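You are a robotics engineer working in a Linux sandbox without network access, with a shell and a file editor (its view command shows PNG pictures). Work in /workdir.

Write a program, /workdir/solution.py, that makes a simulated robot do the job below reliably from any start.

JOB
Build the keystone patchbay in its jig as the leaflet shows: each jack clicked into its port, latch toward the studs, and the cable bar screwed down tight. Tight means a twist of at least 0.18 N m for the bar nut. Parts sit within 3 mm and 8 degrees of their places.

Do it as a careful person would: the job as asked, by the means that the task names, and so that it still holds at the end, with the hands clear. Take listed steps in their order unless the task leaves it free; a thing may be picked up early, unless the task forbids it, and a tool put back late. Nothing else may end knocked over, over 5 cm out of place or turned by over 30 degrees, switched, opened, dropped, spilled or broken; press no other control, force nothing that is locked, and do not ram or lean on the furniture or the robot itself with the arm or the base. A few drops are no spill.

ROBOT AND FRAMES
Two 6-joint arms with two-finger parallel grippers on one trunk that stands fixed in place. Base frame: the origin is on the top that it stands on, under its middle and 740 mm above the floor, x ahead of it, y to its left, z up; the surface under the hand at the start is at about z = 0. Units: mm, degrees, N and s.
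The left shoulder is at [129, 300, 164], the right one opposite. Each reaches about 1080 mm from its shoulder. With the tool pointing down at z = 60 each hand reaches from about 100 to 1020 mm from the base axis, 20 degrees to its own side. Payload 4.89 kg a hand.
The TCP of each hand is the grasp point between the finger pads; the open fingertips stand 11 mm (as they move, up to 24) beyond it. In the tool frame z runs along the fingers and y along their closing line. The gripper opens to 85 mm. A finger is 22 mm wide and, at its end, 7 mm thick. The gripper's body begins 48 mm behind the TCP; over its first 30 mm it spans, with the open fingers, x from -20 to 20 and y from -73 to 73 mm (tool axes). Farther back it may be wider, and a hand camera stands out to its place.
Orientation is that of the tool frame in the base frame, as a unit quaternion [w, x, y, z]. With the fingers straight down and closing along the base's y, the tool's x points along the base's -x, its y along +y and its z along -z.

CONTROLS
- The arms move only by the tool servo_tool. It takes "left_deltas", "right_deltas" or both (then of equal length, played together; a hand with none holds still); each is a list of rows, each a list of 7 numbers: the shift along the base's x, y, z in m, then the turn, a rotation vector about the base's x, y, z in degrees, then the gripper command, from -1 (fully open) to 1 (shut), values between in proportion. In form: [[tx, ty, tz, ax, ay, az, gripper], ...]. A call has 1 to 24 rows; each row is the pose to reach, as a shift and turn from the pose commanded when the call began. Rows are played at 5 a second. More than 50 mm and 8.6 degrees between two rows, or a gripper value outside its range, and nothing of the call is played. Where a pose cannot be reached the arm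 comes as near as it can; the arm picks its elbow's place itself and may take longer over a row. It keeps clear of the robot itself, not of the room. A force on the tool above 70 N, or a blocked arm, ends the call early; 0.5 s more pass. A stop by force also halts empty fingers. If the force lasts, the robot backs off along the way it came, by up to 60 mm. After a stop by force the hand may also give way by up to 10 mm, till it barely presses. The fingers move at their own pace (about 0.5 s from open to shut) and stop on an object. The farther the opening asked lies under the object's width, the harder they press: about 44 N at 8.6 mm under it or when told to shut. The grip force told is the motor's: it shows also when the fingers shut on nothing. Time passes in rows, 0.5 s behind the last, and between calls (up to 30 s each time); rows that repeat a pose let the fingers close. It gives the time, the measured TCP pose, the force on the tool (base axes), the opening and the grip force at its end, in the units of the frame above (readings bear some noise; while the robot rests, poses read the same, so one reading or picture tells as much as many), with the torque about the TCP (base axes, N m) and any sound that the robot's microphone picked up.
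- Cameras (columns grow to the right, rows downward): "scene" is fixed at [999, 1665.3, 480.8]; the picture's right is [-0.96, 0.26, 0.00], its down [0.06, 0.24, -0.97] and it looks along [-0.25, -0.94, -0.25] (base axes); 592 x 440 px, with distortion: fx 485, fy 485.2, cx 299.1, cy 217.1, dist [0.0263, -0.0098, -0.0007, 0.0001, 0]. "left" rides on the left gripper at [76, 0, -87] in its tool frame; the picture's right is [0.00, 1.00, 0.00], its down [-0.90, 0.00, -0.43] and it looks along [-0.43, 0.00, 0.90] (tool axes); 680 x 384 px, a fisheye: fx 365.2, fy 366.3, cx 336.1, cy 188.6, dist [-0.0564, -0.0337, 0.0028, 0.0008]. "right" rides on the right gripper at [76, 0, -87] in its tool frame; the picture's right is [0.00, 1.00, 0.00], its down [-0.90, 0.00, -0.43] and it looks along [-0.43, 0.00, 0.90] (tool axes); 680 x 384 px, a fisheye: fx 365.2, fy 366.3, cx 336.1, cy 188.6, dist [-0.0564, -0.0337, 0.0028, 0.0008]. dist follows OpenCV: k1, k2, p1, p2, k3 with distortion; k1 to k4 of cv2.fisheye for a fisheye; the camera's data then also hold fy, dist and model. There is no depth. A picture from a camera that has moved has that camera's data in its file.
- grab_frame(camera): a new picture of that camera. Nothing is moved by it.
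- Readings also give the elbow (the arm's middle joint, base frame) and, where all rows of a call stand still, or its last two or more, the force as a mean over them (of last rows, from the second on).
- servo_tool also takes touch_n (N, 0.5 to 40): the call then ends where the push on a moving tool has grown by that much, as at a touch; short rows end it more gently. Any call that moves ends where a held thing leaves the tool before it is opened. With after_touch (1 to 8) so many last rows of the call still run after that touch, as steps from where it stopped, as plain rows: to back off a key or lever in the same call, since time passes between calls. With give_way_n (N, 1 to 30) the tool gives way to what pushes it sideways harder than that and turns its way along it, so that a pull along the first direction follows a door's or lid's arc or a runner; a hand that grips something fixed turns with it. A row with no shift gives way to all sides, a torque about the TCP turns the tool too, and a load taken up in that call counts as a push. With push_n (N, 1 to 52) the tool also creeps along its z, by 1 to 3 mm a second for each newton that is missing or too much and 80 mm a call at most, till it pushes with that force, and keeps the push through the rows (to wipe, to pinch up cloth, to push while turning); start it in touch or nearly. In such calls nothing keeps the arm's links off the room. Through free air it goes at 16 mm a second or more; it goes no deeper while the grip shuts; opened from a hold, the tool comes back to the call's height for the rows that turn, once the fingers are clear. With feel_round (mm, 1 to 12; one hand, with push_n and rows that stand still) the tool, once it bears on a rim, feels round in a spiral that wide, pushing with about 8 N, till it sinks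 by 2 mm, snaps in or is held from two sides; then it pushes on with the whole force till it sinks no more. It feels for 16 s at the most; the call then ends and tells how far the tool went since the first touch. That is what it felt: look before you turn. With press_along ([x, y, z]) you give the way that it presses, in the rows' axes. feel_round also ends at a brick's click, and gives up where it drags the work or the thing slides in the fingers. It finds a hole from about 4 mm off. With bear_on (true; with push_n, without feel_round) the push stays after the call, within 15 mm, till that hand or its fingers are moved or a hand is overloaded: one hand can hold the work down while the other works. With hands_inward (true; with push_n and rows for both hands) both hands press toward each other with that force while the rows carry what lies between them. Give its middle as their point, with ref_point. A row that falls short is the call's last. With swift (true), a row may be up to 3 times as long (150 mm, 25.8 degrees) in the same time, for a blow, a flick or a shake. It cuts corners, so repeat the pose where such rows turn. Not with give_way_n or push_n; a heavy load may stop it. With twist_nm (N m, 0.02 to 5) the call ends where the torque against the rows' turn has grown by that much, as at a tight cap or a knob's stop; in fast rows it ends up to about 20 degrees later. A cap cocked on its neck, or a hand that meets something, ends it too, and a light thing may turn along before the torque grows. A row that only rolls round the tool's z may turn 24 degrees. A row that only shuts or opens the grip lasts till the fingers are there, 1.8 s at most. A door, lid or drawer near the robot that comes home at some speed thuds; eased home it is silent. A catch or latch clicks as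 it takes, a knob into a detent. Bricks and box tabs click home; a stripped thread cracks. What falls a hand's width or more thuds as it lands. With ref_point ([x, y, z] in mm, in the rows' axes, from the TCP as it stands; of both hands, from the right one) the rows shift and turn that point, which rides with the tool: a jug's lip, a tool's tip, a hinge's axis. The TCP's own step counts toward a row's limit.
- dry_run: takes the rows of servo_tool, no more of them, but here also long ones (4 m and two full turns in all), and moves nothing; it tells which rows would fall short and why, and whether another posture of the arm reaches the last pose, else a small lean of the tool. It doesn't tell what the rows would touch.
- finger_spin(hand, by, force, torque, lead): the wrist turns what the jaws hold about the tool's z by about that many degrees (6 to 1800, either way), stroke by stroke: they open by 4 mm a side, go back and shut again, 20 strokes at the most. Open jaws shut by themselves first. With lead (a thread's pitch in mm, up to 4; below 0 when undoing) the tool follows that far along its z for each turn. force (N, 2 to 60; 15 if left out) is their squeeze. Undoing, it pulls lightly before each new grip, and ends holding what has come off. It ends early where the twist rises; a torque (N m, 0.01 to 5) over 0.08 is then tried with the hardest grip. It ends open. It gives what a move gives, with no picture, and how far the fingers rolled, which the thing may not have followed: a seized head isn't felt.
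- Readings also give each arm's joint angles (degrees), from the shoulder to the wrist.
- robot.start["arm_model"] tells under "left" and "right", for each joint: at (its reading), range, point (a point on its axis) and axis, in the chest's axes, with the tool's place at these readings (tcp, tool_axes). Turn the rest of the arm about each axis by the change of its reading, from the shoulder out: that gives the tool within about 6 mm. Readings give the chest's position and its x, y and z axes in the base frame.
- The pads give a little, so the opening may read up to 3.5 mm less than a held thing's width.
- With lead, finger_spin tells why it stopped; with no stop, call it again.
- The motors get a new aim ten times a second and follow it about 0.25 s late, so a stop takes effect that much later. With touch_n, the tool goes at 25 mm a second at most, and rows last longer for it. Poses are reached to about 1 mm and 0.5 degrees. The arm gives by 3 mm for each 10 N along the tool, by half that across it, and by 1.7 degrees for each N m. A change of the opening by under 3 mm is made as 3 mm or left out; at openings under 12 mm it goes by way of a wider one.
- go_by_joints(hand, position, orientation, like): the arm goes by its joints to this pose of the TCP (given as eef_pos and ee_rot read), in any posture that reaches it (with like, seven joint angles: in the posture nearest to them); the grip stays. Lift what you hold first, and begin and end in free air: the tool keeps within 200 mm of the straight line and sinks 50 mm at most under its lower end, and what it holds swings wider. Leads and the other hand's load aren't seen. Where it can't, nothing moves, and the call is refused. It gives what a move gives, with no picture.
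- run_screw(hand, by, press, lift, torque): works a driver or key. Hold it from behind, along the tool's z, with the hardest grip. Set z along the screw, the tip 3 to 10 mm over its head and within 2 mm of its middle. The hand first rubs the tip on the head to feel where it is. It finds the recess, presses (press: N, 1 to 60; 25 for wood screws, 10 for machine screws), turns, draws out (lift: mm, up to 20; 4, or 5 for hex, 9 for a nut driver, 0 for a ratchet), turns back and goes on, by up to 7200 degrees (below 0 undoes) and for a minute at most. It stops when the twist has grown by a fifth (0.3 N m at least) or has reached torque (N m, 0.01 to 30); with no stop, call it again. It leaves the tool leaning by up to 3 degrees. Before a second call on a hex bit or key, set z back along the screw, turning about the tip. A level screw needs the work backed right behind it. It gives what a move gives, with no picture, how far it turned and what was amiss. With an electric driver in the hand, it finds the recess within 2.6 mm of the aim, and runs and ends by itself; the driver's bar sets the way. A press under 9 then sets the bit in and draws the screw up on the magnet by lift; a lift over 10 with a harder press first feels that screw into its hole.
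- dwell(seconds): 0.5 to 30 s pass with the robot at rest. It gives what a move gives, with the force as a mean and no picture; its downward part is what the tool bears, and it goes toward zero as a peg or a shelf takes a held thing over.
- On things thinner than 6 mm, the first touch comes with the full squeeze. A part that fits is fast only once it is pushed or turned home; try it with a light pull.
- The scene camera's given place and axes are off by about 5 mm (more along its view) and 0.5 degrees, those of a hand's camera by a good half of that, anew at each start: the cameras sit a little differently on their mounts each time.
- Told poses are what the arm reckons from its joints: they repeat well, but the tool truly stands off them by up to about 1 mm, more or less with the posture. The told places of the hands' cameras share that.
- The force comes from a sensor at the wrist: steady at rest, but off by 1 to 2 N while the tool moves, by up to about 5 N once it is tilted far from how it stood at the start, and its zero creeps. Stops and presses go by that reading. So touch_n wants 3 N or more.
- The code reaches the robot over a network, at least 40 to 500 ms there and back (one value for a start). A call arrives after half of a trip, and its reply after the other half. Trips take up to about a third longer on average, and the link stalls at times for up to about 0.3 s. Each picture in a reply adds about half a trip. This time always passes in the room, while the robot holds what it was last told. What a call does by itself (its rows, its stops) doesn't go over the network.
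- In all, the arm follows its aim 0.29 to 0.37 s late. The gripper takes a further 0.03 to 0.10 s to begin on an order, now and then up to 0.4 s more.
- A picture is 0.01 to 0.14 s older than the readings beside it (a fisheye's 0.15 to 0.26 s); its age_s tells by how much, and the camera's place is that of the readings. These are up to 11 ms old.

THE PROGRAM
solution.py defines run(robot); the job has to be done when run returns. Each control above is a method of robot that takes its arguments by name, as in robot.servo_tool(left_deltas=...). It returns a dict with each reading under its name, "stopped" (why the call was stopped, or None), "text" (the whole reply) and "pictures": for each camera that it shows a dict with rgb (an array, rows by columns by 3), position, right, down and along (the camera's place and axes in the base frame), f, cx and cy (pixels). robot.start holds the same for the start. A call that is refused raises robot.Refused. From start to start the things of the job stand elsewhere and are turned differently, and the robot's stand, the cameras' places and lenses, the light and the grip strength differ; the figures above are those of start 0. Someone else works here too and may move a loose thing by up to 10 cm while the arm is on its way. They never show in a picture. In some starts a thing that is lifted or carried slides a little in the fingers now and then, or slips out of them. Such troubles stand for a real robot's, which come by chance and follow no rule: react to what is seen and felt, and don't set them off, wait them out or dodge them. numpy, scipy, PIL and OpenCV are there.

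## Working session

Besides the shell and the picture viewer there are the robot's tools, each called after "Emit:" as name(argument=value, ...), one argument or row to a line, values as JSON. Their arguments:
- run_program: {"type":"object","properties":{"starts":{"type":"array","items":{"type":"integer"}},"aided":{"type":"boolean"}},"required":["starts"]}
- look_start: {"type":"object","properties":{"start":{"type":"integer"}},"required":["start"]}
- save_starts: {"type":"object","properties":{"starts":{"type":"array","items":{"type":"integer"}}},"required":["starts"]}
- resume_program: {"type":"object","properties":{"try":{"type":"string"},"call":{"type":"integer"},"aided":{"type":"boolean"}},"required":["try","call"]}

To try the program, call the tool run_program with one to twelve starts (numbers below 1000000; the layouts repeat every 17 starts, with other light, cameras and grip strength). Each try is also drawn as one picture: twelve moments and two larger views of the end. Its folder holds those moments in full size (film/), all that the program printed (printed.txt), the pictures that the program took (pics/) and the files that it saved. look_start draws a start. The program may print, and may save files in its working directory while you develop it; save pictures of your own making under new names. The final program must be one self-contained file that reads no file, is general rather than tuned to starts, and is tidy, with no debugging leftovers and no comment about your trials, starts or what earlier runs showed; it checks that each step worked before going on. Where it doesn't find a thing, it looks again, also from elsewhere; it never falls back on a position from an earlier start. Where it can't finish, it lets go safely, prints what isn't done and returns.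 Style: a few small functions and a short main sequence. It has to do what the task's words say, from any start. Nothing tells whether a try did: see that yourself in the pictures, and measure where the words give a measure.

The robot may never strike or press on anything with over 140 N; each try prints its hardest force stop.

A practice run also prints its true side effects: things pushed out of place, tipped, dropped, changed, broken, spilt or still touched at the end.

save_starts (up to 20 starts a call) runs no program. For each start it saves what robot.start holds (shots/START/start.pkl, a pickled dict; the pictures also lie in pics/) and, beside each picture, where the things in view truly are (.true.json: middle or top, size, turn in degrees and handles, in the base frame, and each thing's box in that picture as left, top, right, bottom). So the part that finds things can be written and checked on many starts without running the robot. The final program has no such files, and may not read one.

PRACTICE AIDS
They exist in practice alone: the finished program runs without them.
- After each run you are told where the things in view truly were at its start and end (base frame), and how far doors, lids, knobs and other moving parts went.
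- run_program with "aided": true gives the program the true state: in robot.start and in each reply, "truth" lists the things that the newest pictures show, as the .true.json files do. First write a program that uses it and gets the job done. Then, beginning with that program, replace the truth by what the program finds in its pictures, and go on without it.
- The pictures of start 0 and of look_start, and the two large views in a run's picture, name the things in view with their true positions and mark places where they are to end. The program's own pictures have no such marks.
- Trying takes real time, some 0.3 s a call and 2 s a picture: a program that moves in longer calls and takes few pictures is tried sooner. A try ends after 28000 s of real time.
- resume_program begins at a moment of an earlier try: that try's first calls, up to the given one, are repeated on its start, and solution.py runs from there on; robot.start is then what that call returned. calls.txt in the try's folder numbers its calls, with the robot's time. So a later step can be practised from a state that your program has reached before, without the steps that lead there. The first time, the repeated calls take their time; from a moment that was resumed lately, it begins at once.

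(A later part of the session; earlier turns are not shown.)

```bash
cd /workdir; wc -l src/*; cat src/a_geometry.py src/b_models.py src/d_arm.py
```

```text
   94 src/a_geometry.py
  115 src/b_models.py
  166 src/c_vision.py
  245 src/d_arm.py
  151 src/e_cell.py
   96 src/f_panel.py
  272 src/g_parts.py
  175 src/h_plan.py
  179 src/i_skills.py
   86 src/j_job.py
 1579 total
import collections
import contextlib
import functools
import itertools

import cv2
import numpy as np
from scipy import linalg, ndimage
from scipy.sparse import csgraph
from scipy.spatial.transform import Rotation

X, Y, Z = np.eye(3)


# ---------------------------------------------------------------- frames

def unit(v):
    return v / np.linalg.norm(v, axis=-1, keepdims=True)


def frame(axes=np.eye(3), origin=(0, 0, 0)):
    pose = np.eye(4)
    pose[:3, :3], pose[:3, 3] = axes, origin
    return pose


def shift(x=0.0, y=0.0, z=0.0):
    return frame(origin=(x, y, z))


def turn(axis, degrees=1.0):
    return frame(cv2.Rodrigues(np.radians(np.asarray(axis, float) * degrees))[0])


def inverse(pose):
    return frame(pose[:3, :3].T, -pose[:3, :3].T @ pose[:3, 3])


def carry(pose, points):
    return np.asarray(points) @ pose[:3, :3].T + pose[:3, 3]


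def nudged(pose, step):
    """The pose after a shift (mm) and a turn about its own origin (degrees), both in base axes."""
    return frame(turn(step[3:])[:3, :3] @ pose[:3, :3], pose[:3, 3] + step[:3])


def step_between(start, goal):
    spin = Rotation.from_matrix(goal[:3, :3] @ start[:3, :3].T).as_rotvec(degrees=True)
    return np.r_[goal[:3, 3] - start[:3, 3], spin]


def apart(a, b):
    """Distance (mm) and angle (degrees) between two poses."""
    step = step_between(a, b)
    return np.linalg.norm(step[:3]), np.linalg.norm(step[3:])


def heading(v):
    return np.degrees(np.arctan2(v[1], v[0]))


# ---------------------------------------------------------------- shapes

BODY, CAP, DARK, OTHER = range(4)


class Piece:
    """A convex solid between two polygons."""

    def __init__(self, bottom, top, paint=OTHER):
        self.corners, self.paint = np.vstack([bottom, top]), paint
        self.middle = self.corners.mean(0)
        self.radius = np.linalg.norm(self.corners - self.middle, axis=1).max()
        normals = np.vstack([np.cross(np.roll(bottom, -1, 0) - bottom, top - bottom),
                             [np.cross(ring[1] - ring[0], ring[2] - ring[0]) for ring in (bottom, top)]])
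        anchors = np.vstack([bottom, bottom[0], top[0]])
        self.normals = unit(normals * np.sign((normals * (anchors - self.middle)).sum(1))[:, None])
        self.offsets = (self.normals * anchors).sum(1)


def oblong(x0, x1, y0, y1, z):
    return np.array([[x0, y0, z], [x1, y0, z], [x1, y1, z], [x0, y1, z]], float)


def box(x0, x1, y0, y1, z0, z1, paint=OTHER):
    return Piece(oblong(x0, x1, y0, y1, z0), oblong(x0, x1, y0, y1, z1), paint)


def drum(radius, z0, z1, paint=OTHER, x=0.0, y=0.0, sides=12):
    angles = np.arange(sides) * 2 * np.pi / sides
    reach = radius * 2 / (1 + np.cos(np.pi / sides))
    ring = np.c_[x + reach * np.cos(angles), y + reach * np.sin(angles), np.zeros(sides)]
    return Piece(ring + z0 * Z, ring + z1 * Z, paint)


# ---------------------------------------------------------------- the hand and the kit

CAMERA_MOUNT = frame([[0, -0.9028, -0.4300], [1, 0, 0], [0, -0.4300, 0.9028]], (76.3, 0, -86.9))
LENS_BLUR = 1.2
MISFIT_SCALE = 14.0
ANY_WAY = [22 * unit(np.array(way)) for way in itertools.product((-1, 0, 1), repeat=2) if any(way)]


def fingertip(gap):
    """How far the fingertips stand beyond the TCP at this opening."""
    return 24.2 - 57 * (1 - np.sqrt(1 - (gap / 114 - 0.096) ** 2))


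def finger_shape(gap):
    tip, half = fingertip(gap), gap / 2
    return [box(-11, 11, *sorted(side * np.array([half, half + thick])), tip - 45, tip - back)
            for side in (-1, 1) for thick, back in ((7, 0), (13, 7))]


class Kind:
    """A kind of part about the middle of its bounding box: how it can rest, be gripped and be turned into itself."""

    def __init__(self, name, shape, rests, grips, depths, offsets=(0,), safe_rests=1, twins=(np.eye(4),),
                 tilts=ANY_WAY):
        corners = np.vstack([piece.corners for piece in shape])
        self.name, self.rests, self.safe_rests, self.twins, self.tilts = name, rests, safe_rests, twins, tilts
        self.middle, self.half = (corners.max(0) + corners.min(0)) / 2, np.ptp(corners, axis=0) / 2
        self.shape = [Piece(*np.split(piece.corners - self.middle, 2), piece.paint) for piece in shape]
        self.corners = corners - self.middle
        self.grasps = self.grasps_about(grips, depths, offsets)
        self.spare_grasps = self.grasps_about([*grips, turn(X, 90)], (3.5, 0, -3), [0, -8, 8])

    def grasps_about(self, grips, depths, offsets):
        """Tool poses in the part's frame, each with a cost: from all round some closing lines, deep and shallow."""
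        return [(grip @ turn(Y, angle) @ turn(Z, flip) @ shift(offset, 0, depth - fingertip(self.width(grip))),
                 2 * order + depths[0] - depth + abs(offset)) for order, grip in enumerate(grips)
                for angle in range(0, 360, 15) for flip in (0, 180) for depth in depths for offset in offsets]

    def width(self, grasp):
        return 2 * np.abs(grasp[:3, 1]) @ self.half

    def balls(self):
        """A row of balls that covers it."""
        radius = np.hypot(*np.sort(self.half)[:2])
        end = np.eye(3)[self.half.argmax()] * (self.half.max() - 0.4 * radius)
        return rod_balls([(-end, end, radius)])

    def lowered(self, pose, level):
        """The pose raised or lowered until the part touches this level."""
        return shift(z=level - carry(pose, self.corners)[:, 2].min()) @ pose

    def resting(self, rest, ground, step):
        """Its poses on a point of the ground, resting in one way and turned in steps of so many degrees."""
        yaws = [0] if self.round(rest) else range(0, 360, step)
        return [self.lowered(shift(*ground) @ turn(Z, yaw) @ rest, ground[2]) for yaw in yaws]

    def tilted(self, pose):
        """Poses that it may take instead of a flat one if it leans on something."""
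        return [nudged(pose, np.r_[0, 0, 0, carry(turn(Z, heading(pose[:, 0])), (*tilt, 0))]) for tilt in self.tilts]

    def round(self, pose):
        """Whether it looks the same at any yaw in this pose."""
        return len(self.twins) > 4 and abs(pose[2, 2]) > 0.9

    def sameness(self, pose):
        """A stiffness against the turn that makes no difference to a round part."""
        axis = np.r_[0, 0, 0, pose[:3, 2]]
        return 1e6 * (len(self.twins) > 4) * np.outer(axis, axis)


def twins(step, flips=(0, 180)):
    return [turn(Z, yaw) @ turn(X, flip) for flip in flips for yaw in range(0, 360, step)]


# A jack's z runs from its nose to its cap, and its y points to the latch.
JACK = Kind("jack", [
    Piece(oblong(-5.7, 5.7, -6.5, 6.5, 0), oblong(-7.2, 7.2, -8.05, 8.05, 1.7), BODY),
    box(-7.2, 7.2, -8.05, 8.05, 1.7, 9.3, BODY), box(-8.1, 8.1, -9.65, 9.65, 9.3, 26.1, BODY),
    box(-4.3, 4.3, 10.2, 13, 10.9, 26.1, BODY), box(-4.3, 4.3, 10.2, 14.9, 26.1, 28.5, BODY),
    box(-6.85, 6.85, -8, 8, 26.1, 31.2, CAP), box(-2.35, 2.35, -7.5, 7.5, 31, 31.3, BODY),
    box(-6, 6, -4.5, 4.5, -0.05, 0.1, DARK),
    *(box(x - 1.35, x + 1.35, y - 0.85, y + 0.85, 31, 31.3) for x in (-5.2, 5.2) for y in (-5.3, -1.8, 1.8, 5.3))],
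    rests=[np.eye(4), turn(Y, 90), turn(Y, -90), turn(X, 90), turn(X, -83), turn(X, 180)],
    grips=[shift(z=2.9), shift(0, -2.6, 2.4) @ turn(Z, 90), shift(y=-2.6) @ turn(X, 90)], depths=(3.5, 0.5, -2.5),
    safe_rests=3)
SPACER = Kind("spacer", [drum(7, 0.1, 33.9, BODY, sides=16), drum(6.9, 0, 34, CAP, sides=16), drum(3.2, -0.1, 34.1, DARK)],
              rests=[np.eye(4), turn(Y, 90)], grips=[np.eye(4)], depths=(0, -4), twins=twins(30))
NUT = Kind("nut", [drum(13, 6, 15, BODY, sides=20), drum(7.6, 0, 6, sides=16), drum(3.1, -0.1, 15.1, DARK)],
           rests=[np.eye(4), turn(Y, 90), turn(Y, 47.5), turn(Y, 180)], grips=[shift(z=3)], depths=(6.5, 3, 0),
           offsets=(0, -8, 8), safe_rests=2, twins=twins(30, [0]))
BAR = Kind("bar", [box(-120, 120, -9, 9, 0, 5, CAP), *(drum(3.2, -0.1, 5.1, DARK, x) for x in (-108, 108)),
                   *(drum(2, -0.1, 5.1, DARK, x, sides=8) for x in range(-84, 85, 24))],
           rests=[np.eye(4)], grips=[shift(x) for x in (0, -40, 40)], depths=(6.5, 0.5), twins=twins(180),
           tilts=list(itertools.product(range(-60, 61, 30), range(-12, 13, 3))))

# The panel's frame lies on the table under its middle: x from port 1 to port 8, y toward the studs.
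BOARD_TOP, PANEL_TOP, REST_TOP, STUD_TOP = 8.0, 16.2, 20.0, 62.3
PORTS = {number: np.array([24.0 * number - 108, -4.8]) for number in range(1, 9)}
STUDS = [np.array([x, 13.9]) for x in (-108.0, 108.0)]


def panel_shape():
    webs = np.r_[-127, [x + side for x, _ in PORTS.values() for side in (-7.6, 7.6)], 127].reshape(-1, 2)
    plates = [(-127, 127, -26.9, -13.2), (-127, 127, 3.6, 26.9)] + [(*web, -13.2, 3.6) for web in webs]
    corners = [(*sorted(np.multiply(xs, a)), *sorted(np.multiply(ys, b))) for a in (-1, 1) for b in (-1, 1)
               for xs, ys in (((109.5, 127.9), (27.8, 33.2)), ((127.9, 133.3), (13.7, 33.2)))]
    return ([box(*plate, BOARD_TOP, PANEL_TOP) for plate in plates]
            + [box(*corner, BOARD_TOP, 14.3) for corner in corners]
            + [drum(2.7, PANEL_TOP, STUD_TOP, OTHER, *stud, 6) for stud in STUDS]
            + [box(-121, -102.6, -24.2, -11.7, 15, PANEL_TOP + 0.2)])


PANEL = panel_shape()


# ---------------------------------------------------------------- clearances

class Trouble(Exception):
    """A step did not go as planned."""


@functools.lru_cache(None)
def hand_balls(gap):
    """Balls (x, y, z, radius in the tool frame) that cover the fingers, the gripper and its camera."""
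    tip, half = fingertip(gap), gap / 2
    knuckle, crank = np.array([half + 25, tip - 45]), np.array([57 + gap / 14, -62 - gap / 4])
    finger = [(x, half + 3.5, tip - 3, 3.5) for x in (-8, -3, 3, 8)]
    finger += [(x, half + 6.5, tip - back, 6.5) for x in (-5, 5) for back in (12, 20, 28, 36)]
    finger += [(x, *(knuckle + (crank - knuckle) * t), 9) for x in (-5, 5) for t in (0, 1 / 3, 2 / 3, 1)]
    finger += [(x, y, z, 10) for x in (-10, 10) for y, z in ((half + 10, tip - 47), (half / 2 + 14, -55))]
    body = [(0, y, z, 22) for y in (-20, 20) for z in (-70, -88)] + [(0, 0, z, 42) for z in (-115, -138, -160)]
    camera = [(-42, 0, -92, 17), (-42, 0, -110, 17), (55, 0, -112, 14), (81, 0, -97, 22)]
    return np.vstack([finger, np.multiply(finger, (1, -1, 1, 1)), body, camera])


def placed(balls, pose):
    return np.c_[carry(pose, balls[:, :3]), balls[:, 3]]


def rod_balls(rods):
    """Balls that stand in for rods, each given as two ends and a radius."""
    a, b, radius = (np.array(column) for column in zip(*rods))
    counts = (np.linalg.norm(b - a, axis=1) / radius).astype(int) + 2
    along = np.concatenate([np.arange(count) / (count - 1) for count in counts])[:, None]
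    return np.c_[a.repeat(counts, 0) + along * (b - a).repeat(counts, 0), radius.repeat(counts)]


def rod_distance(balls, rods):
    """The least gap between any ball and any rod."""
    a, b, radius = (np.array(column) for column in zip(*rods))
    offset, span = balls.T[:3, None] - a.T[..., None], (b - a).T[..., None]
    along = np.clip(sum(offset * span) / sum(span * span), 0, 1)
    return (np.sqrt(sum((offset - along * span) ** 2)) - radius[:, None] - balls[:, 3]).min()


class Room:
    """Boxes to keep clear of, each given as a pose and two opposite corners."""

    def __init__(self, boxes):
        boxes = [(inverse(pose @ shift(*np.mean(corners, 0))), np.ptp(corners, axis=0) / 2)
                 for pose, corners in boxes]
        self.into, self.half = (np.array(column) for column in zip(*boxes))

    def clearance(self, balls):
        """The least gap between any ball and any box."""
        x, y, z = (np.abs(self.into[:, axis, :3] @ balls.T[:3] + self.into[:, axis, 3:]) - self.half[:, axis, None]
                   for axis in range(3))
        outside = np.sqrt(sum(np.maximum(beyond, 0) ** 2 for beyond in (x, y, z)))
        return (outside + np.minimum(np.maximum(np.maximum(x, y), z), 0) - balls[:, 3]).min()


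# ---------------------------------------------------------------- arms

UPPER_ARM, FOREARM, WRIST_SIDE, WRIST_LINK, TOOL_LENGTH = 425, 392, 134, 100, 242
TRUNK = [(np.array([0, 0, 0]), np.array([0, 0, 90]), 55), (np.array([0, 0, 90]), np.array([-110, 0, 850]), 28)]
SELF_MARGIN, LINK_MARGIN = 28, 35


def line(start, goal, pace=40.0):
    """Poses on the straight way to a goal, at most pace mm apart."""
    step = step_between(start, goal)
    count = int(max(np.linalg.norm(step[:3]) / pace, np.linalg.norm(step[3:]) / 7)) + 1
    return [nudged(start, step * (i + 1) / count) for i in range(count)]


def pointing(point, yaw, lean=0.0):
    """A tool pose at a point: fingers down, camera on the side opposite yaw, leaning to that side."""
    return shift(*point) @ turn(Z, yaw) @ turn(Y, 180 - lean)


class Arm:
    """One arm: its kinematics, its last readings and its moves."""

    def __init__(self, robot, name):
        self.robot, self.name, self.side = robot, name, 1 if name == "left" else -1
        model = robot.start["arm_model"][name]
        self.shoulder = np.add(robot.start["chest position"], model["point"][0])
        self.limits = np.delete(model["range"], 2, 0) + (2, -2)
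        self.mount_error, self.wood = np.eye(4), None
        self.opening, self.part, self.grasp = 85.0, None, None
        self.read(robot.start)
        self.aim, self.tare = self.pose, self.force

    def read(self, reply):
        w, x, y, z = reply[self.name + "_ee_rot"]
        self.pose = frame(Rotation.from_quat([x, y, z, w]).as_matrix(), reply[self.name + "_eef_pos"])
        self.joints = np.delete(reply[self.name + "_joint angles"], 2)
        self.gap = reply[self.name + "_finger_gap"]
        self.force = np.array(reply[self.name + "_wrist_force"], float)
        self.reply = reply

    def held(self):
        """The pose of the part in the hand."""
        return self.pose @ inverse(self.grasp)

    def balls(self, gap):
        """Balls in the tool frame that cover the hand and what it holds."""
        load = [placed(self.part.kind.balls(), inverse(self.grasp))] if self.part else []
        return np.vstack([hand_balls(round(gap)), *load])

    def solve(self, pose):
        """Joint angles for a tool pose, elbow up and wrist outward, or None."""
        along = pose[:3, 2]
        wrist = pose[:3, 3] - TOOL_LENGTH * along - self.shoulder
        radius = np.hypot(wrist[0], wrist[1])
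        if radius < WRIST_SIDE + 5:
            return None
        swing = np.arctan2(wrist[1], wrist[0]) + self.side * np.arcsin(WRIST_SIDE / radius)
        out, left = np.array([np.cos(swing), np.sin(swing), 0]), np.array([-np.sin(swing), np.cos(swing), 0])
        link = unit(np.array([-along[2] * left[1], along[2] * left[0], along @ out]))
        reach, rise = (wrist - WRIST_LINK * link) @ np.array([out, Z]).T
        cosine = (reach ** 2 + rise ** 2 - UPPER_ARM ** 2 - FOREARM ** 2) / (2 * UPPER_ARM * FOREARM)
        if abs(cosine) > 1:
            return None
        elbow = np.arccos(cosine)
        lift = np.arctan2(reach, rise) - np.arctan2(FOREARM * np.sin(elbow), UPPER_ARM + FOREARM * cosine)
        joints = np.degrees([-self.side * swing, lift, elbow, lift + elbow + np.arctan2(link[2], link @ out),
                             np.arccos(-self.side * along @ left),
                             np.arctan2(-self.side * link @ pose[:3, 1], -link @ pose[:3, 0])])
        fits = (joints > self.limits[:, 0]).all() and (joints < self.limits[:, 1]).all()
        return joints if fits and joints[2] > 15 and 20 < joints[4] < 160 else None

    def skeleton(self, joints):
        """The tool pose for these joint angles, and the links as rods (end, end, radius)."""
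        swing, lift, elbow, pitch, yaw, roll = np.radians(joints)
        out = np.array([np.cos(swing), -self.side * np.sin(swing), 0])
        inward = self.side * np.array([out[1], -out[0], 0])
        bend = self.shoulder + UPPER_ARM * (np.sin(lift) * out + np.cos(lift) * Z)
        end = bend + FOREARM * (np.sin(lift + elbow) * out + np.cos(lift + elbow) * Z)
        dip = lift + elbow - pitch
        link, up = np.cos(dip) * out - np.sin(dip) * Z, np.sin(dip) * out + np.cos(dip) * Z
        along = np.cos(yaw) * inward - np.sin(yaw) * up
        knuckle = end + WRIST_SIDE * inward
        wrist = knuckle + WRIST_LINK * link
        across = self.side * (np.sin(yaw) * inward + np.cos(yaw) * up)
        axes = [self.side * np.sin(roll) * across - np.cos(roll) * link,
                -self.side * np.sin(roll) * link - np.cos(roll) * across, along]
        rods = [(self.shoulder * (1, 1, 0), self.shoulder + 20 * Z, 64),
                (self.shoulder + 38 * inward, self.shoulder + 158 * inward, 56),
                (self.shoulder + 138 * inward, bend + 138 * inward, 50),
                (bend + 27 * inward, bend + 147 * inward, 57),
                (bend + 7 * inward, end + 7 * inward, 36),
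                (end - 13 * inward, knuckle, 44),
                (knuckle - 10 * link, wrist + 10 * link, 44),
                (wrist - 20 * along, wrist + 80 * along, 44)]
        return frame(np.array(axes).T, wrist + TOOL_LENGTH * along), rods

    def clearances(self, joints, hand, room, other):
        """How far the arm with these hand balls stays from the robot (the other arm as rods) and from the room."""
        pose, rods = self.skeleton(joints)
        hand, wrist = placed(hand, pose), rod_balls(rods[5:])
        whole = np.vstack([hand, wrist, rod_balls(rods[2:5])])
        robot = min(rod_distance(hand, rods[:5]), rod_distance(wrist, rods[:3]), rod_distance(whole, other))
        robot = min(robot - SELF_MARGIN, rod_distance(whole, TRUNK))
        whole[len(hand):, 3] += LINK_MARGIN
        return np.array([robot, room.clearance(whole)])

    def swing(self, start, goal):
        """Joint angles on the way from start to goal, close enough together to be rows."""
        count = 1
        while True:
            path = np.linspace(start, goal, count + 1)
            poses = [self.skeleton(joints)[0] for joints in path]
            excess = max(np.max(np.divide(apart(a, b), (42, 7.2))) for a, b in zip(poses, poses[1:]))
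            if excess <= 1:
                return list(path[1:])
            count = int(count * excess) + 1

    def rows(self, poses):
        """The rows for these poses; their turns grow steadily, also past half a turn."""
        rows, last = [], np.zeros(3)
        for pose in poses:
            step = step_between(self.aim, pose)
            other_way = step[3:] * (1 - 360 / max(np.linalg.norm(step[3:]), 1e-6))
            last = min(step[3:], other_way, key=lambda spin: np.linalg.norm(spin - last))
            rows.append([*(step[:3] / 1000), *last, 1 - self.opening / 42.5])
        return rows

    def rehearse(self, poses):
        """Whether the robot finds all of these poses in reach, one after the other."""
        rows = self.rows(poses)
        picks = np.linspace(0, len(rows) - 1, min(len(rows), 24)).round().astype(int)
        try:
            return "fall short" not in self.robot.dry_run(**{self.name + "_deltas": [rows[i] for i in picks]})["text"]
        except self.robot.Refused:
            return False

    def servo(self, poses, opening=None, **options):
        """One call through these tool poses; the reason if it was stopped."""
        self.opening = self.opening if opening is None else opening
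        self.read(self.robot.servo_tool(**{self.name + "_deltas": self.rows(poses)}, **options))
        astray = self.reply["stopped"] or "push_n" in options or apart(self.pose, poses[-1])[0] > 15
        self.aim = self.pose if astray else poses[-1]
        return self.reply["stopped"]

    def follow(self, poses, opening=None):
        """Run through tool poses in free air."""
        for first in range(0, len(poses), 22):
            stretch = poses[first:first + 22]
            stopped = self.servo(stretch + stretch[-1:], opening)
            error = step_between(stretch[-1], self.pose)
            self.aim = nudged(stretch[-1], error * (0.25 if np.abs(error).max() < 1.5 else 1))
            if stopped or np.abs(error).max() > 5:
                raise Trouble(f"the {self.name} arm did not get through: {stopped or 'it fell short'}")
        self.tare = self.force

    def move(self, goal, opening=None, pace=40.0):
        self.follow(line(self.aim, goal, pace), opening)

    def lower(self, goal, touch, slow=5.0, beyond=3.0, pace=1.3):
        """Go down to a pose, the last mm slowly, until the hand touches; how far above the pose it ends."""
        near = shift(z=slow) @ goal
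        path = line(self.aim, near, 15) if self.aim[2, 3] > near[2, 3] + 2 else []
        path += line(path[-1] if path else self.aim, shift(z=-beyond) @ goal, pace)
        stopped = self.servo(path, touch_n=touch)
        if stopped and "as was asked" not in stopped:
            raise Trouble(f"the {self.name} arm was {stopped}")
        return self.pose[2, 3] - goal[2, 3]

    def push(self, newtons, **options):
        """Push down with a force, then take the load off again; what the robot told of the push."""
        self.servo([self.aim] * 6, push_n=newtons, **options)
        told = self.reply["text"]
        for _ in range(5):
            if self.force[2] - self.tare[2] > 3:
                self.servo([shift(z=0.27 * (self.force[2] - self.tare[2])) @ self.aim] * 4)
        self.aim = self.pose
        return told

    def grip(self, opening):
        self.servo([self.aim] * 3, opening)

    def rise(self, height):
        """Go straight up from where the hand has been in touch with things."""
        stopped = self.servo(line(self.aim, shift(z=height) @ self.aim, 20) + [shift(z=height) @ self.aim])
        self.aim, self.tare = self.pose, self.force
        if stopped:
            raise Trouble(f"the {self.name} arm was {stopped}")
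```

```bash
cd /workdir; cat src/c_vision.py src/e_cell.py src/f_panel.py
```

```text
# ---------------------------------------------------------------- pictures

class Shot:
    """One picture of a hand camera, with the true camera pose as far as it is known."""

    def __init__(self, picture, arm, rods):
        self.lens, self.arm, self.gap = picture, arm, arm.gap
        self.rgb = picture["rgb"].astype(np.float32)
        axes = np.array([picture["right"], picture["down"], picture["along"]], float).T
        self.told = frame(Rotation.from_matrix(axes).as_matrix(), picture["position"])
        self.tool = self.told @ inverse(CAMERA_MOUNT)
        self.blockers = np.vstack([placed(hand_balls(round(self.gap)), self.tool) + (0, 0, 0, 3), rod_balls(rods)])

    @property
    def pose(self):
        return self.told @ self.arm.mount_error

    def project(self, points):
        x, y, z = np.moveaxis(carry(inverse(self.pose), points), -1, 0)
        radius = np.maximum(np.hypot(x, y), 1e-9)
        angle = np.minimum(np.arctan2(radius, z), 1.15)
        bent = angle * np.polyval([*self.lens["dist"][::-1], 1], angle ** 2) / radius
        return np.stack([self.lens["cx"] + self.lens["f"] * x * bent,
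                         self.lens["cy"] + self.lens["fy"] * y * bent], -1).astype(np.float32)

    def sample(self, points, blur=0.0):
        """The colours at a grid of points, and which of them lie in the picture."""
        pixels = self.project(points)
        size = np.array(self.rgb.shape[1::-1])
        inside = ((pixels > 1) & (pixels < size - 2)).all(-1)
        inside &= np.linalg.norm(pixels - size / 2, axis=-1) < 0.48 * size[0]
        rgb = cv2.GaussianBlur(self.rgb, (0, 0), blur) if blur > 0.3 else self.rgb
        return cv2.remap(rgb, pixels, None, cv2.INTER_LINEAR, borderMode=cv2.BORDER_REPLICATE), inside

    def top_view(self, points):
        """The colours at a grid of points, and which of them are in the picture and not behind the robot."""
        rgb, inside = self.sample(points)
        toward, radius = self.blockers[:, :3] - self.pose[:3, 3], self.blockers[:, 3]
        tangent = np.sqrt(np.maximum((toward ** 2).sum(1) - radius ** 2, 0))
        hidden = unit(points[::4, ::4] - self.pose[:3, 3]) @ toward[tangent > radius].T > tangent[tangent > radius]
        return rgb, inside & (cv2.resize(hidden.any(-1).astype(np.float32), inside.shape[::-1]) == 0)


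def cast(eye, rays, shape, pose):
    """Depth, face number and paint of what each ray hits first on a shape."""
    start, ways = carry(inverse(pose), eye), (pose[:3, :3].T @ rays.T).astype(np.float32)
    depth = np.full(len(rays), np.inf, np.float32)
    face, paint = np.zeros(len(rays), int), np.full(len(rays), OTHER)
    for number, piece in enumerate(shape):
        toward = (piece.middle - start).astype(np.float32)
        least = np.sqrt(toward @ toward - piece.radius ** 2) if toward @ toward > piece.radius ** 2 else -np.inf
        near = np.flatnonzero(toward @ ways > least)
        room = (piece.offsets - piece.normals @ start).astype(np.float32)
        if not len(near) or room.min() >= 0:
            continue
        rate = (piece.normals / (room[:, None] + 1e-9)).astype(np.float32) @ ways[:, near]
        front = np.flatnonzero(room < 0)
        enter = rate[front].min(0)
        hit = (enter > np.maximum(rate[room >= 0].max(0), 1e-9)) & (enter * depth[near] > 1)
        near = near[hit]
        depth[near], paint[near] = 1 / enter[hit], piece.paint
        face[near] = 32 * number + front[rate[front][:, hit].argmin(0)]
    return depth, face, paint


class Patch:
    """A window of a shot, redrawn as a pinhole picture about a point, to compare shapes with."""

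    def __init__(self, shot, centre, size, scale, scene=(), right=None):
        self.eye, self.scale = shot.pose[:3, 3], scale
        along = unit(centre - self.eye)
        down = unit(np.cross(along, shot.pose[:3, 0] if right is None else right))
        self.axes = np.array([np.cross(down, along), down, along]).T
        self.range = np.linalg.norm(centre - self.eye)
        self.focal = scale * self.range
        width, height = (int(side * scale) for side in size)
        self.size = height, width
        rows, columns = np.mgrid[:height, :width]
        self.grid = np.stack([columns - (width - 1) / 2, rows - (height - 1) / 2, 0 * rows + self.focal], -1)
        zoom = self.focal / shot.lens["f"]
        self.rgb, self.inside = shot.sample(self.eye + self.grid @ self.axes.T, 0.6 / zoom)
        self.blur = np.hypot(LENS_BLUR * zoom, 0.7)
        dither = np.stack([(columns * 0.755 + rows * 0.57) % 1, (columns * 0.57 + rows * 0.755 + 0.5) % 1,
                           0 * rows + 0.5], -1) - 0.5
        self.rays = unit((self.grid + dither).reshape(-1, 3) @ self.axes.T)
        self.depth, self.face = np.full(len(self.rays), 1e4, np.float32), np.zeros(len(self.rays), int)
        for number, (shape, pose) in enumerate([(finger_shape(shot.gap), shot.tool), *scene]):
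            depth, face, _ = cast(self.eye, self.rays, shape, pose)
            nearer = depth < self.depth
            self.depth[nearer], self.face[nearer] = depth[nearer], face[nearer] + 4096 * (number + 1)

    def draw(self, shape, pose):
        """Depth (infinite off the shape), face number and paint per pixel, with the scene around it."""
        depth, face, paint = cast(self.eye, self.rays, shape, pose)
        seen = depth < self.depth + 3
        maps = np.where(seen, depth, np.inf), np.where(seen, face + 1, self.face), np.where(seen, paint, OTHER)
        return [m.reshape(self.size) for m in maps]

    def shade(self, face):
        """The picture that fits best if the colour varies smoothly within each face."""
        _, face = np.unique(face, return_inverse=True)
        face, cell = face.reshape(self.size), max(2.5 * self.scale, 3)
        rows, columns = np.mgrid[:self.size[0], :self.size[1]] / cell + 1
        high, wide = int(rows.max()) + 3, int(columns.max()) + 3
        slot = ((face * high + (rows + 0.5).astype(int)) * wide + (columns + 0.5).astype(int)).ravel()
        rim = cv2.morphologyEx(face.astype(np.float32), cv2.MORPH_GRADIENT, np.ones((3, 3))) > 0
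        weight = (np.exp(-5 * cv2.GaussianBlur(rim.astype(np.float32), (0, 0), self.blur)) * self.inside).ravel()

        def gather(values):
            sums = np.bincount(slot, weight * values, (face.max() + 1) * high * wide).reshape(-1, high, wide)
            return ndimage.gaussian_filter(sums, (0, 1.2, 1.2), mode="constant", truncate=3)

        total, fitted = gather(1.0) + 1e-6, np.zeros_like(self.rgb)
        lookup = np.stack([columns, rows + face * high], -1).astype(np.float32)
        for _ in range(2):
            rest = (self.rgb - fitted).reshape(-1, 3)
            atlas = np.stack([gather(channel) / total for channel in rest.T], -1).reshape(-1, wide, 3)
            sharp = cv2.remap(atlas.astype(np.float32), lookup, None, cv2.INTER_LINEAR)
            fitted += cv2.GaussianBlur(sharp, (0, 0), self.blur)
        return fitted

    def misfits(self, shape, pose):
        """The misfit on and about a shape at this pose: with it in the scene, and without it."""
        depth, face, _ = self.draw(shape, pose)
        near = ndimage.binary_dilation(depth < np.inf, iterations=6) & self.inside
        errors = (self.rgb - self.shade(faces) for faces in (face, self.face))
        return [np.log1p((error ** 2).sum(-1) / MISFIT_SCALE ** 2)[near].sum() for error in errors]

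    def compare(self, shape, pose):
        """Misfit of the shape at this pose, with its normal equations for a small step of the pose."""
        depth, face, _ = self.draw(shape, pose)
        fitted = self.shade(face)
        error = self.rgb - fitted
        squared = (error ** 2).sum(-1) / MISFIT_SCALE ** 2
        misfit = np.log1p(squared)[self.inside].sum() / self.scale ** 2
        reach = 2 * int(2 * self.blur) + 1
        depth = cv2.erode(np.minimum(depth, 1e4), np.ones((reach, reach)))
        used = (depth < np.minimum(self.depth.reshape(self.size) + 8, 1e4)) & self.inside
        local = unit(self.grid[used]) * depth[used, None]
        d_row, d_column = (g[used] * self.focal / local[:, 2:] for g in np.gradient(fitted, axis=(0, 1)))
        d_along = -(d_column * local[:, :1] + d_row * local[:, 1:2]) / local[:, 2:]
        by_shift = -np.stack([d_column, d_row, d_along], -1) @ self.axes.T
        lever = local @ self.axes.T + self.eye - pose[:3, 3]
        slope = np.concatenate([by_shift, np.radians(np.cross(lever[:, None], by_shift))], -1).reshape(-1, 6)
        weighted = slope.T * np.repeat(1 / (1 + squared[used] / 4), 3) / (MISFIT_SCALE * self.scale) ** 2
        return misfit, weighted @ slope, weighted @ error[used].ravel()


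def holding(give, axes=np.eye(3)):
    """The stiffness that lets a pose give by about so many mm and degrees along and about these axes."""
    both = np.kron(np.eye(2), axes)
    return both @ np.diag(1 / np.square(give)) @ both.T


def refine(shape, start, patches, stiffness, rounds=12):
    """The pose near start at which a shape fits the patches best, and the misfit there."""
    pose = start
    for _ in range(rounds):
        misfit, normal, pull = map(sum, zip(*(patch.compare(shape, pose) for patch in patches)))
        step = 1.3 * np.linalg.solve(normal + stiffness, pull - stiffness @ step_between(start, pose))
        pose = nudged(pose, step)
        if np.abs(step).max() < 0.06:
            break
    return pose, misfit


# ---------------------------------------------------------------- getting about

PARKED = {"left": np.array([-160, -5, 98, 93, 90, -100.0]), "right": np.array([-35, -5, 98, 93, 90, 0.0])}
WIDE_BERTH = np.array([15, 25])
DICE = np.random.default_rng(0)
CLUTTER_TOP = 45.0
TABLE = (-3000, -3000, -100), (3000, 3000, 0)
BOARD = (-340, -100, 0), (340, 240, BOARD_TOP)
LEAFLET = shift(0, 240) @ turn(X, -35), ((-255, 0, 0), (255, 150, 335))
RESTS = [((x - 8, 109, 0), (x + 8, 151, REST_TOP)) for x in (-63, 63)]
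LEADS = (-590, -112, 0), (-374, 30, 5)
FIXTURES = [((-127, -27, 0), (127, 27, PANEL_TOP)), *RESTS, LEADS,
            *(((x - 12, y - 10, 0), (x + 12, y + 10, 14.3)) for x in (-121.5, 121.5) for y in (-23.5, 23.5)),
            *(((x - 3, y - 3, 0), (x + 3, y + 3, STUD_TOP)) for x, y in STUDS),
            *(((x - 13, y - 14, 0), (x + 13, y + 14, 13)) for x in (-285, -215, 230, 290) for y in (-25, 45)),
            *(((x - 4, 126, 0), (x + 4, 134, 21)) for x in (-250, -190, 190, 255))]


def viewing(target, yaw, lean, distance):
    """The tool pose that puts a point in the middle of the hand's picture."""
    camera = pointing((0, 0, 0), yaw, lean) @ CAMERA_MOUNT
    return pointing(target - distance * camera[:3, 2] - camera[:3, 3], yaw, lean)


def waypoints(arm, goal, count):
    """Joint angles that an arm may pass on its way to a goal: above both ends, drawn up, and scattered about those."""
    ends = np.array([arm.joints, goal])
    stops = [arm.solve(shift(z=rise) @ arm.skeleton(joints)[0]) for joints in ends for rise in (0, 70, 190)]
    stops = [stop for stop in stops if stop is not None]
    stops += [np.r_[swing, PARKED[arm.name][1:5], roll] for swing, roll in ends[:, ::5]]
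    scatter = DICE.choice(stops, count) + DICE.normal(0, (30, 15, 15, 15, 8, 0), (count, 6))
    scatter[::2, 5] = DICE.uniform(*sorted(ends[:, 5]), count // 2)
    return stops + [stop for stop in (arm.solve(arm.skeleton(joints)[0]) for joints in scatter) if stop is not None]


class Cell:
    """The two arms and what is known of the things around them. One arm works while the other is parked."""

    def __init__(self, robot):
        self.robot, self.panel, self.parts, self.shunned = robot, None, [], []
        self.arms = [Arm(robot, name) for name in PARKED]

    def room(self, without=None, floor=CLUTTER_TOP):
        """What to keep clear of, with the table raised or sunk to this floor."""
        boxes = [(shift(z=floor), TABLE)]
        if self.panel is not None:
            boxes += [(shift(z=min(floor, 0)) @ self.panel, BOARD), (self.panel @ LEAFLET[0], LEAFLET[1])]
            boxes += [(self.panel, corners) for corners in FIXTURES]
        return Room(boxes + [part.box() for part in self.parts if part is not without])

    def idle_rods(self, arm):
        other = next(other for other in self.arms if other is not arm)
        return other.skeleton(PARKED[other.name])[1]

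    def routes(self, arm, goal, hand, count):
        """Clear ways from where the arm is to these joint angles by some of so many waypoints, the best first."""
        other = next(other for other in self.arms if other is not arm)
        around = hand, self.room(), other.skeleton(other.joints)[1]
        least = np.min([arm.clearances(joints, *around) - 3 for joints in (arm.joints, goal)] + [(5, 10)], axis=0)

        def closeness(start, end):
            total = 0
            for joints in DICE.permutation(np.linspace(start, end, int(np.abs(end - start).max() / 3) + 2)):
                margins = arm.clearances(joints, *around)
                if (margins < least).any():
                    return np.inf
                total += np.maximum(WIDE_BERTH - margins, 0).sum() / 16
            return total

        stops = [stop for stop in waypoints(arm, goal, count) if (arm.clearances(stop, *around) >= least).all()]
        stops, tried = np.array([arm.joints, goal, *stops]), set()
        costs = 3 + np.abs(stops[:, None] - stops).max(-1) / 5
        for _ in range(20 * count):
            lengths, before = csgraph.dijkstra(costs, indices=0, return_predecessors=True)
            if np.isinf(lengths[1]):
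                return
            way = [(before[1], 1)]
            while way[0][0]:
                way.insert(0, (before[way[0][0]], way[0][0]))
            leg = min(set(way) - tried, key=min, default=None)
            if leg:
                tried.add(leg)
                costs[leg] += closeness(*stops[list(leg)])
            else:
                yield [joints for start, end in way for joints in arm.swing(stops[start], stops[end])]
                costs[tuple(zip(*way))] += 40

    def way(self, arm, goal, gap, then=()):
        """Tool poses on a clear way to these joint angles, which the robot can follow and go on from to some more."""
        paths = (path for count in (50, 150, 400) for path in self.routes(arm, goal, arm.balls(gap), count))
        for path in itertools.islice(paths, 0 if goal is None else 5):
            poses = [arm.skeleton(joints)[0] for joints in path]
            if arm.rehearse([*poses, *then]):
                return poses
        raise Trouble(f"the {arm.name} arm finds no clear way")

    def park(self, arm):
        if np.abs(arm.joints - PARKED[arm.name]).max() > 3:
            arm.follow(self.way(arm, PARKED[arm.name], arm.gap))

    def go(self, arm, pose, opening=None, then=()):
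        """Park the other arm, then take this one through free air to a tool pose."""
        self.park(next(other for other in self.arms if other is not arm))
        self.arms.sort(key=lambda other: other is not arm)
        arm.follow(self.way(arm, arm.solve(pose), max(arm.gap, opening or 0), then), opening)

    @contextlib.contextmanager
    def trying(self, arm, tool):
        """Remember a tool pose as one to avoid if what is done here ends in trouble."""
        self.shunned.append((arm, tool))
        yield
        self.shunned.pop()

    def shoot(self, arm):
        rods = TRUNK + [rod for each in self.arms for rod in each.skeleton(each.joints)[1][:6]]
        return Shot(self.robot.grab_frame(camera=arm.name)["pictures"][arm.name], arm, rods)

    def viewpoints(self, target, distance, arms, yaw, unlike):
        """Arms and tool poses with a free view of a point, the handiest and most unlike some shots first."""
        room, found = self.room(), []
        for arm, way, lean in itertools.product(arms, range(0, 360, 30), (0, -25, 18, -45)):
            pose = viewing(target, way, lean, distance)
            joints = arm.solve(pose)
            if joints is None:
                continue
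            idle = self.idle_rods(arm)
            margins = arm.clearances(joints, hand_balls(85), room, idle)
            eye = (pose @ CAMERA_MOUNT)[:3, 3]
            sight = rod_balls([(target + 50 * Z, eye, 25)])
            if min(*margins, rod_distance(sight, TRUNK + idle + arm.skeleton(joints)[1][:5])) > 0:
                cost = np.maximum(WIDE_BERTH - margins, 0).sum() * 4 + abs(lean) + 70 * arms.index(arm)
                cost += np.abs(joints - arm.joints).max() / 4 if yaw is None else abs((way - yaw + 180) % 360 - 180)
                for shot in unlike:
                    cost += 400 * max(0.7 - np.linalg.norm(unit(eye - target) - unit(shot.pose[:3, 3] - target)), 0)
                found.append((cost, arm, pose))
        return [choice[1:] for choice in sorted(found, key=lambda choice: choice[0])]

    def look(self, target, distance, arms=None, yaw=None, unlike=()):
        """A picture of a point from about this far, if possible with the hand turned to this yaw."""
        for farther in (0, 60, 140):
            for arm, pose in self.viewpoints(target, distance + farther, arms or list(self.arms), yaw, unlike)[:3]:
                with contextlib.suppress(Trouble):
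                    self.go(arm, pose, 85)
                    return self.shoot(arm)
        raise Trouble("no hand gets a view of that place")

    def two_looks(self, target, distance):
        first = self.look(target, distance)
        return [first, self.look(target, distance, unlike=[first])]


# ---------------------------------------------------------------- finding the panel

ON_THE_FLAT = 30, 30, 1e-3, 1e-3, 1e-3, 30
MOUNT_PLAY = 3, 3, 3, 0.1, 0.1, 0.1


def plane(xs, ys, step, z=0.0):
    x, y = np.meshgrid(np.arange(*xs, step), np.arange(*ys, step))
    return np.stack([x, y, np.full(x.shape, z)], -1)


def spot_panel(shot):
    """How much something in a shot looks like the dark panel near the edge of its board, and its pose."""
    def shades(rgb):
        light = np.log(rgb + 8)
        return np.stack([light[..., 1], 2 * (light[..., 0] - light[..., 2])], -1).astype(np.float32)

    points = plane((-400, 1100), (-1100, 1100), 4, BOARD_TOP)
    rgb, seen = shot.top_view(points)
    view, found = shades(np.where(seen[..., None], rgb, rgb[seen].mean(0))), []
    for yaw in range(0, 360, 4):
        x, y, _ = np.moveaxis(carry(turn(Z, -yaw), plane((-160, 161), (-160, 161), 4)), -1, 0)
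        pattern = np.where((y > BOARD[0][1])[..., None], (200, 164, 115), (165, 170, 168))
        pattern[(abs(x) < 128) & (abs(y) < 28)] = 60
        _, match, _, (column, row) = cv2.minMaxLoc(cv2.matchTemplate(view, shades(pattern), cv2.TM_CCOEFF_NORMED))
        found.append((match, shift(*points[row + 40, column + 40, :2]) @ turn(Z, yaw)))
    return max(found, key=lambda choice: choice[0])


def panel_patches(cell, shot, scale, extra=()):
    scene = [([box(*np.ravel(BOARD, "F"))], cell.panel), *extra]
    patches = [Patch(shot, carry(cell.panel, (x, 0, PANEL_TOP)), (95, 90 + 10 / scale), scale, scene, cell.panel[:3, 0])
               for x in (-95, 0, 95)]
    return [patch for patch in patches if patch.inside.mean() > 0.4]


def find_panel(cell):
    """Look down on the table from high up until the panel is seen."""
    for bearing in (45, 0, -45, 90, -90):
        target = carry(turn(Z, bearing), (540, 0, 0))
        with contextlib.suppress(Trouble):
            arm = next(arm for arm in cell.arms if (arm.side > 0) == (bearing > 0))
            cell.go(arm, viewing(target, bearing, -25, 560))
            shot = cell.shoot(arm)
            match, pose = spot_panel(shot)
            if match > 0.55:
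                cell.panel = pose
                for scale in (0.3, 0.5):
                    cell.panel, _ = refine(PANEL, cell.panel, panel_patches(cell, shot, scale), holding(ON_THE_FLAT))
                return
    raise Trouble("the panel was not found")


def adjust_mount(cell, arm, shots, scale):
    """Make the panel's pose and the camera's seat on the hand agree with all of the shots; the misfit left."""
    for _ in range(12):
        normal, misfits = linalg.block_diag(holding(ON_THE_FLAT), holding(MOUNT_PLAY)), []
        pull = -normal @ np.r_[np.zeros(6), step_between(np.eye(4), arm.mount_error)]
        for shot in shots:
            axes, lever = shot.pose[:3, :3], cell.panel[:3, 3] - shot.pose[:3, 3]
            seeming = np.c_[np.eye(6), -np.kron(np.eye(2), axes)]
            seeming[:3, 9:] = np.radians(np.cross(lever, axes.T)).T
            for patch in panel_patches(cell, shot, scale):
                misfit, patch_normal, patch_pull = patch.compare(PANEL, cell.panel)
                normal, pull = normal + seeming.T @ patch_normal @ seeming, pull + seeming.T @ patch_pull
                misfits.append(misfit / patch.inside.mean())
        step = 1.3 * np.linalg.solve(normal, pull)
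        cell.panel, arm.mount_error = nudged(cell.panel, step[:6]), arm.mount_error @ nudged(np.eye(4), step[6:])
        if np.abs(step).max() < 0.06 / scale:
            break
    return np.mean(misfits)


def calibrate(cell, arm, shots):
    """Learn from views of the panel how an arm's camera sits and how the wooden board looks to it."""
    rough, results = cell.panel, []
    for coarsest in (0.25, 0.35, 0.5):
        cell.panel, arm.mount_error = rough, np.eye(4)
        misfits = [adjust_mount(cell, arm, shots, scale) for scale in (coarsest, 0.7, 1.4)]
        results.append((misfits[-1], cell.panel, arm.mount_error))
    _, cell.panel, arm.mount_error = min(results, key=lambda result: result[0])
    views = [shot.top_view(carry(cell.panel, plane((-330, 330), (-90, 230), 5, BOARD_TOP))) for shot in shots]
    arm.wood = np.median(np.vstack([rgb[seen] for rgb, seen in views]), axis=0)


def get_bearings(cell):
    """Find the panel, and set both hand cameras true by it."""
    for arm in cell.arms:
        arm.move(shift(z=370 - arm.pose[2, 3]) @ arm.pose)
    find_panel(cell)
    for arm in list(cell.arms):
        target, facing = carry(cell.panel, (-50 * arm.side, 0, PANEL_TOP)), heading(cell.panel[:, 0])
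        views = (0, 260), (90, 200), (180, 260), (270, 200)
        calibrate(cell, arm, [cell.look(target, distance, [arm], facing + yaw) for yaw, distance in views])
```

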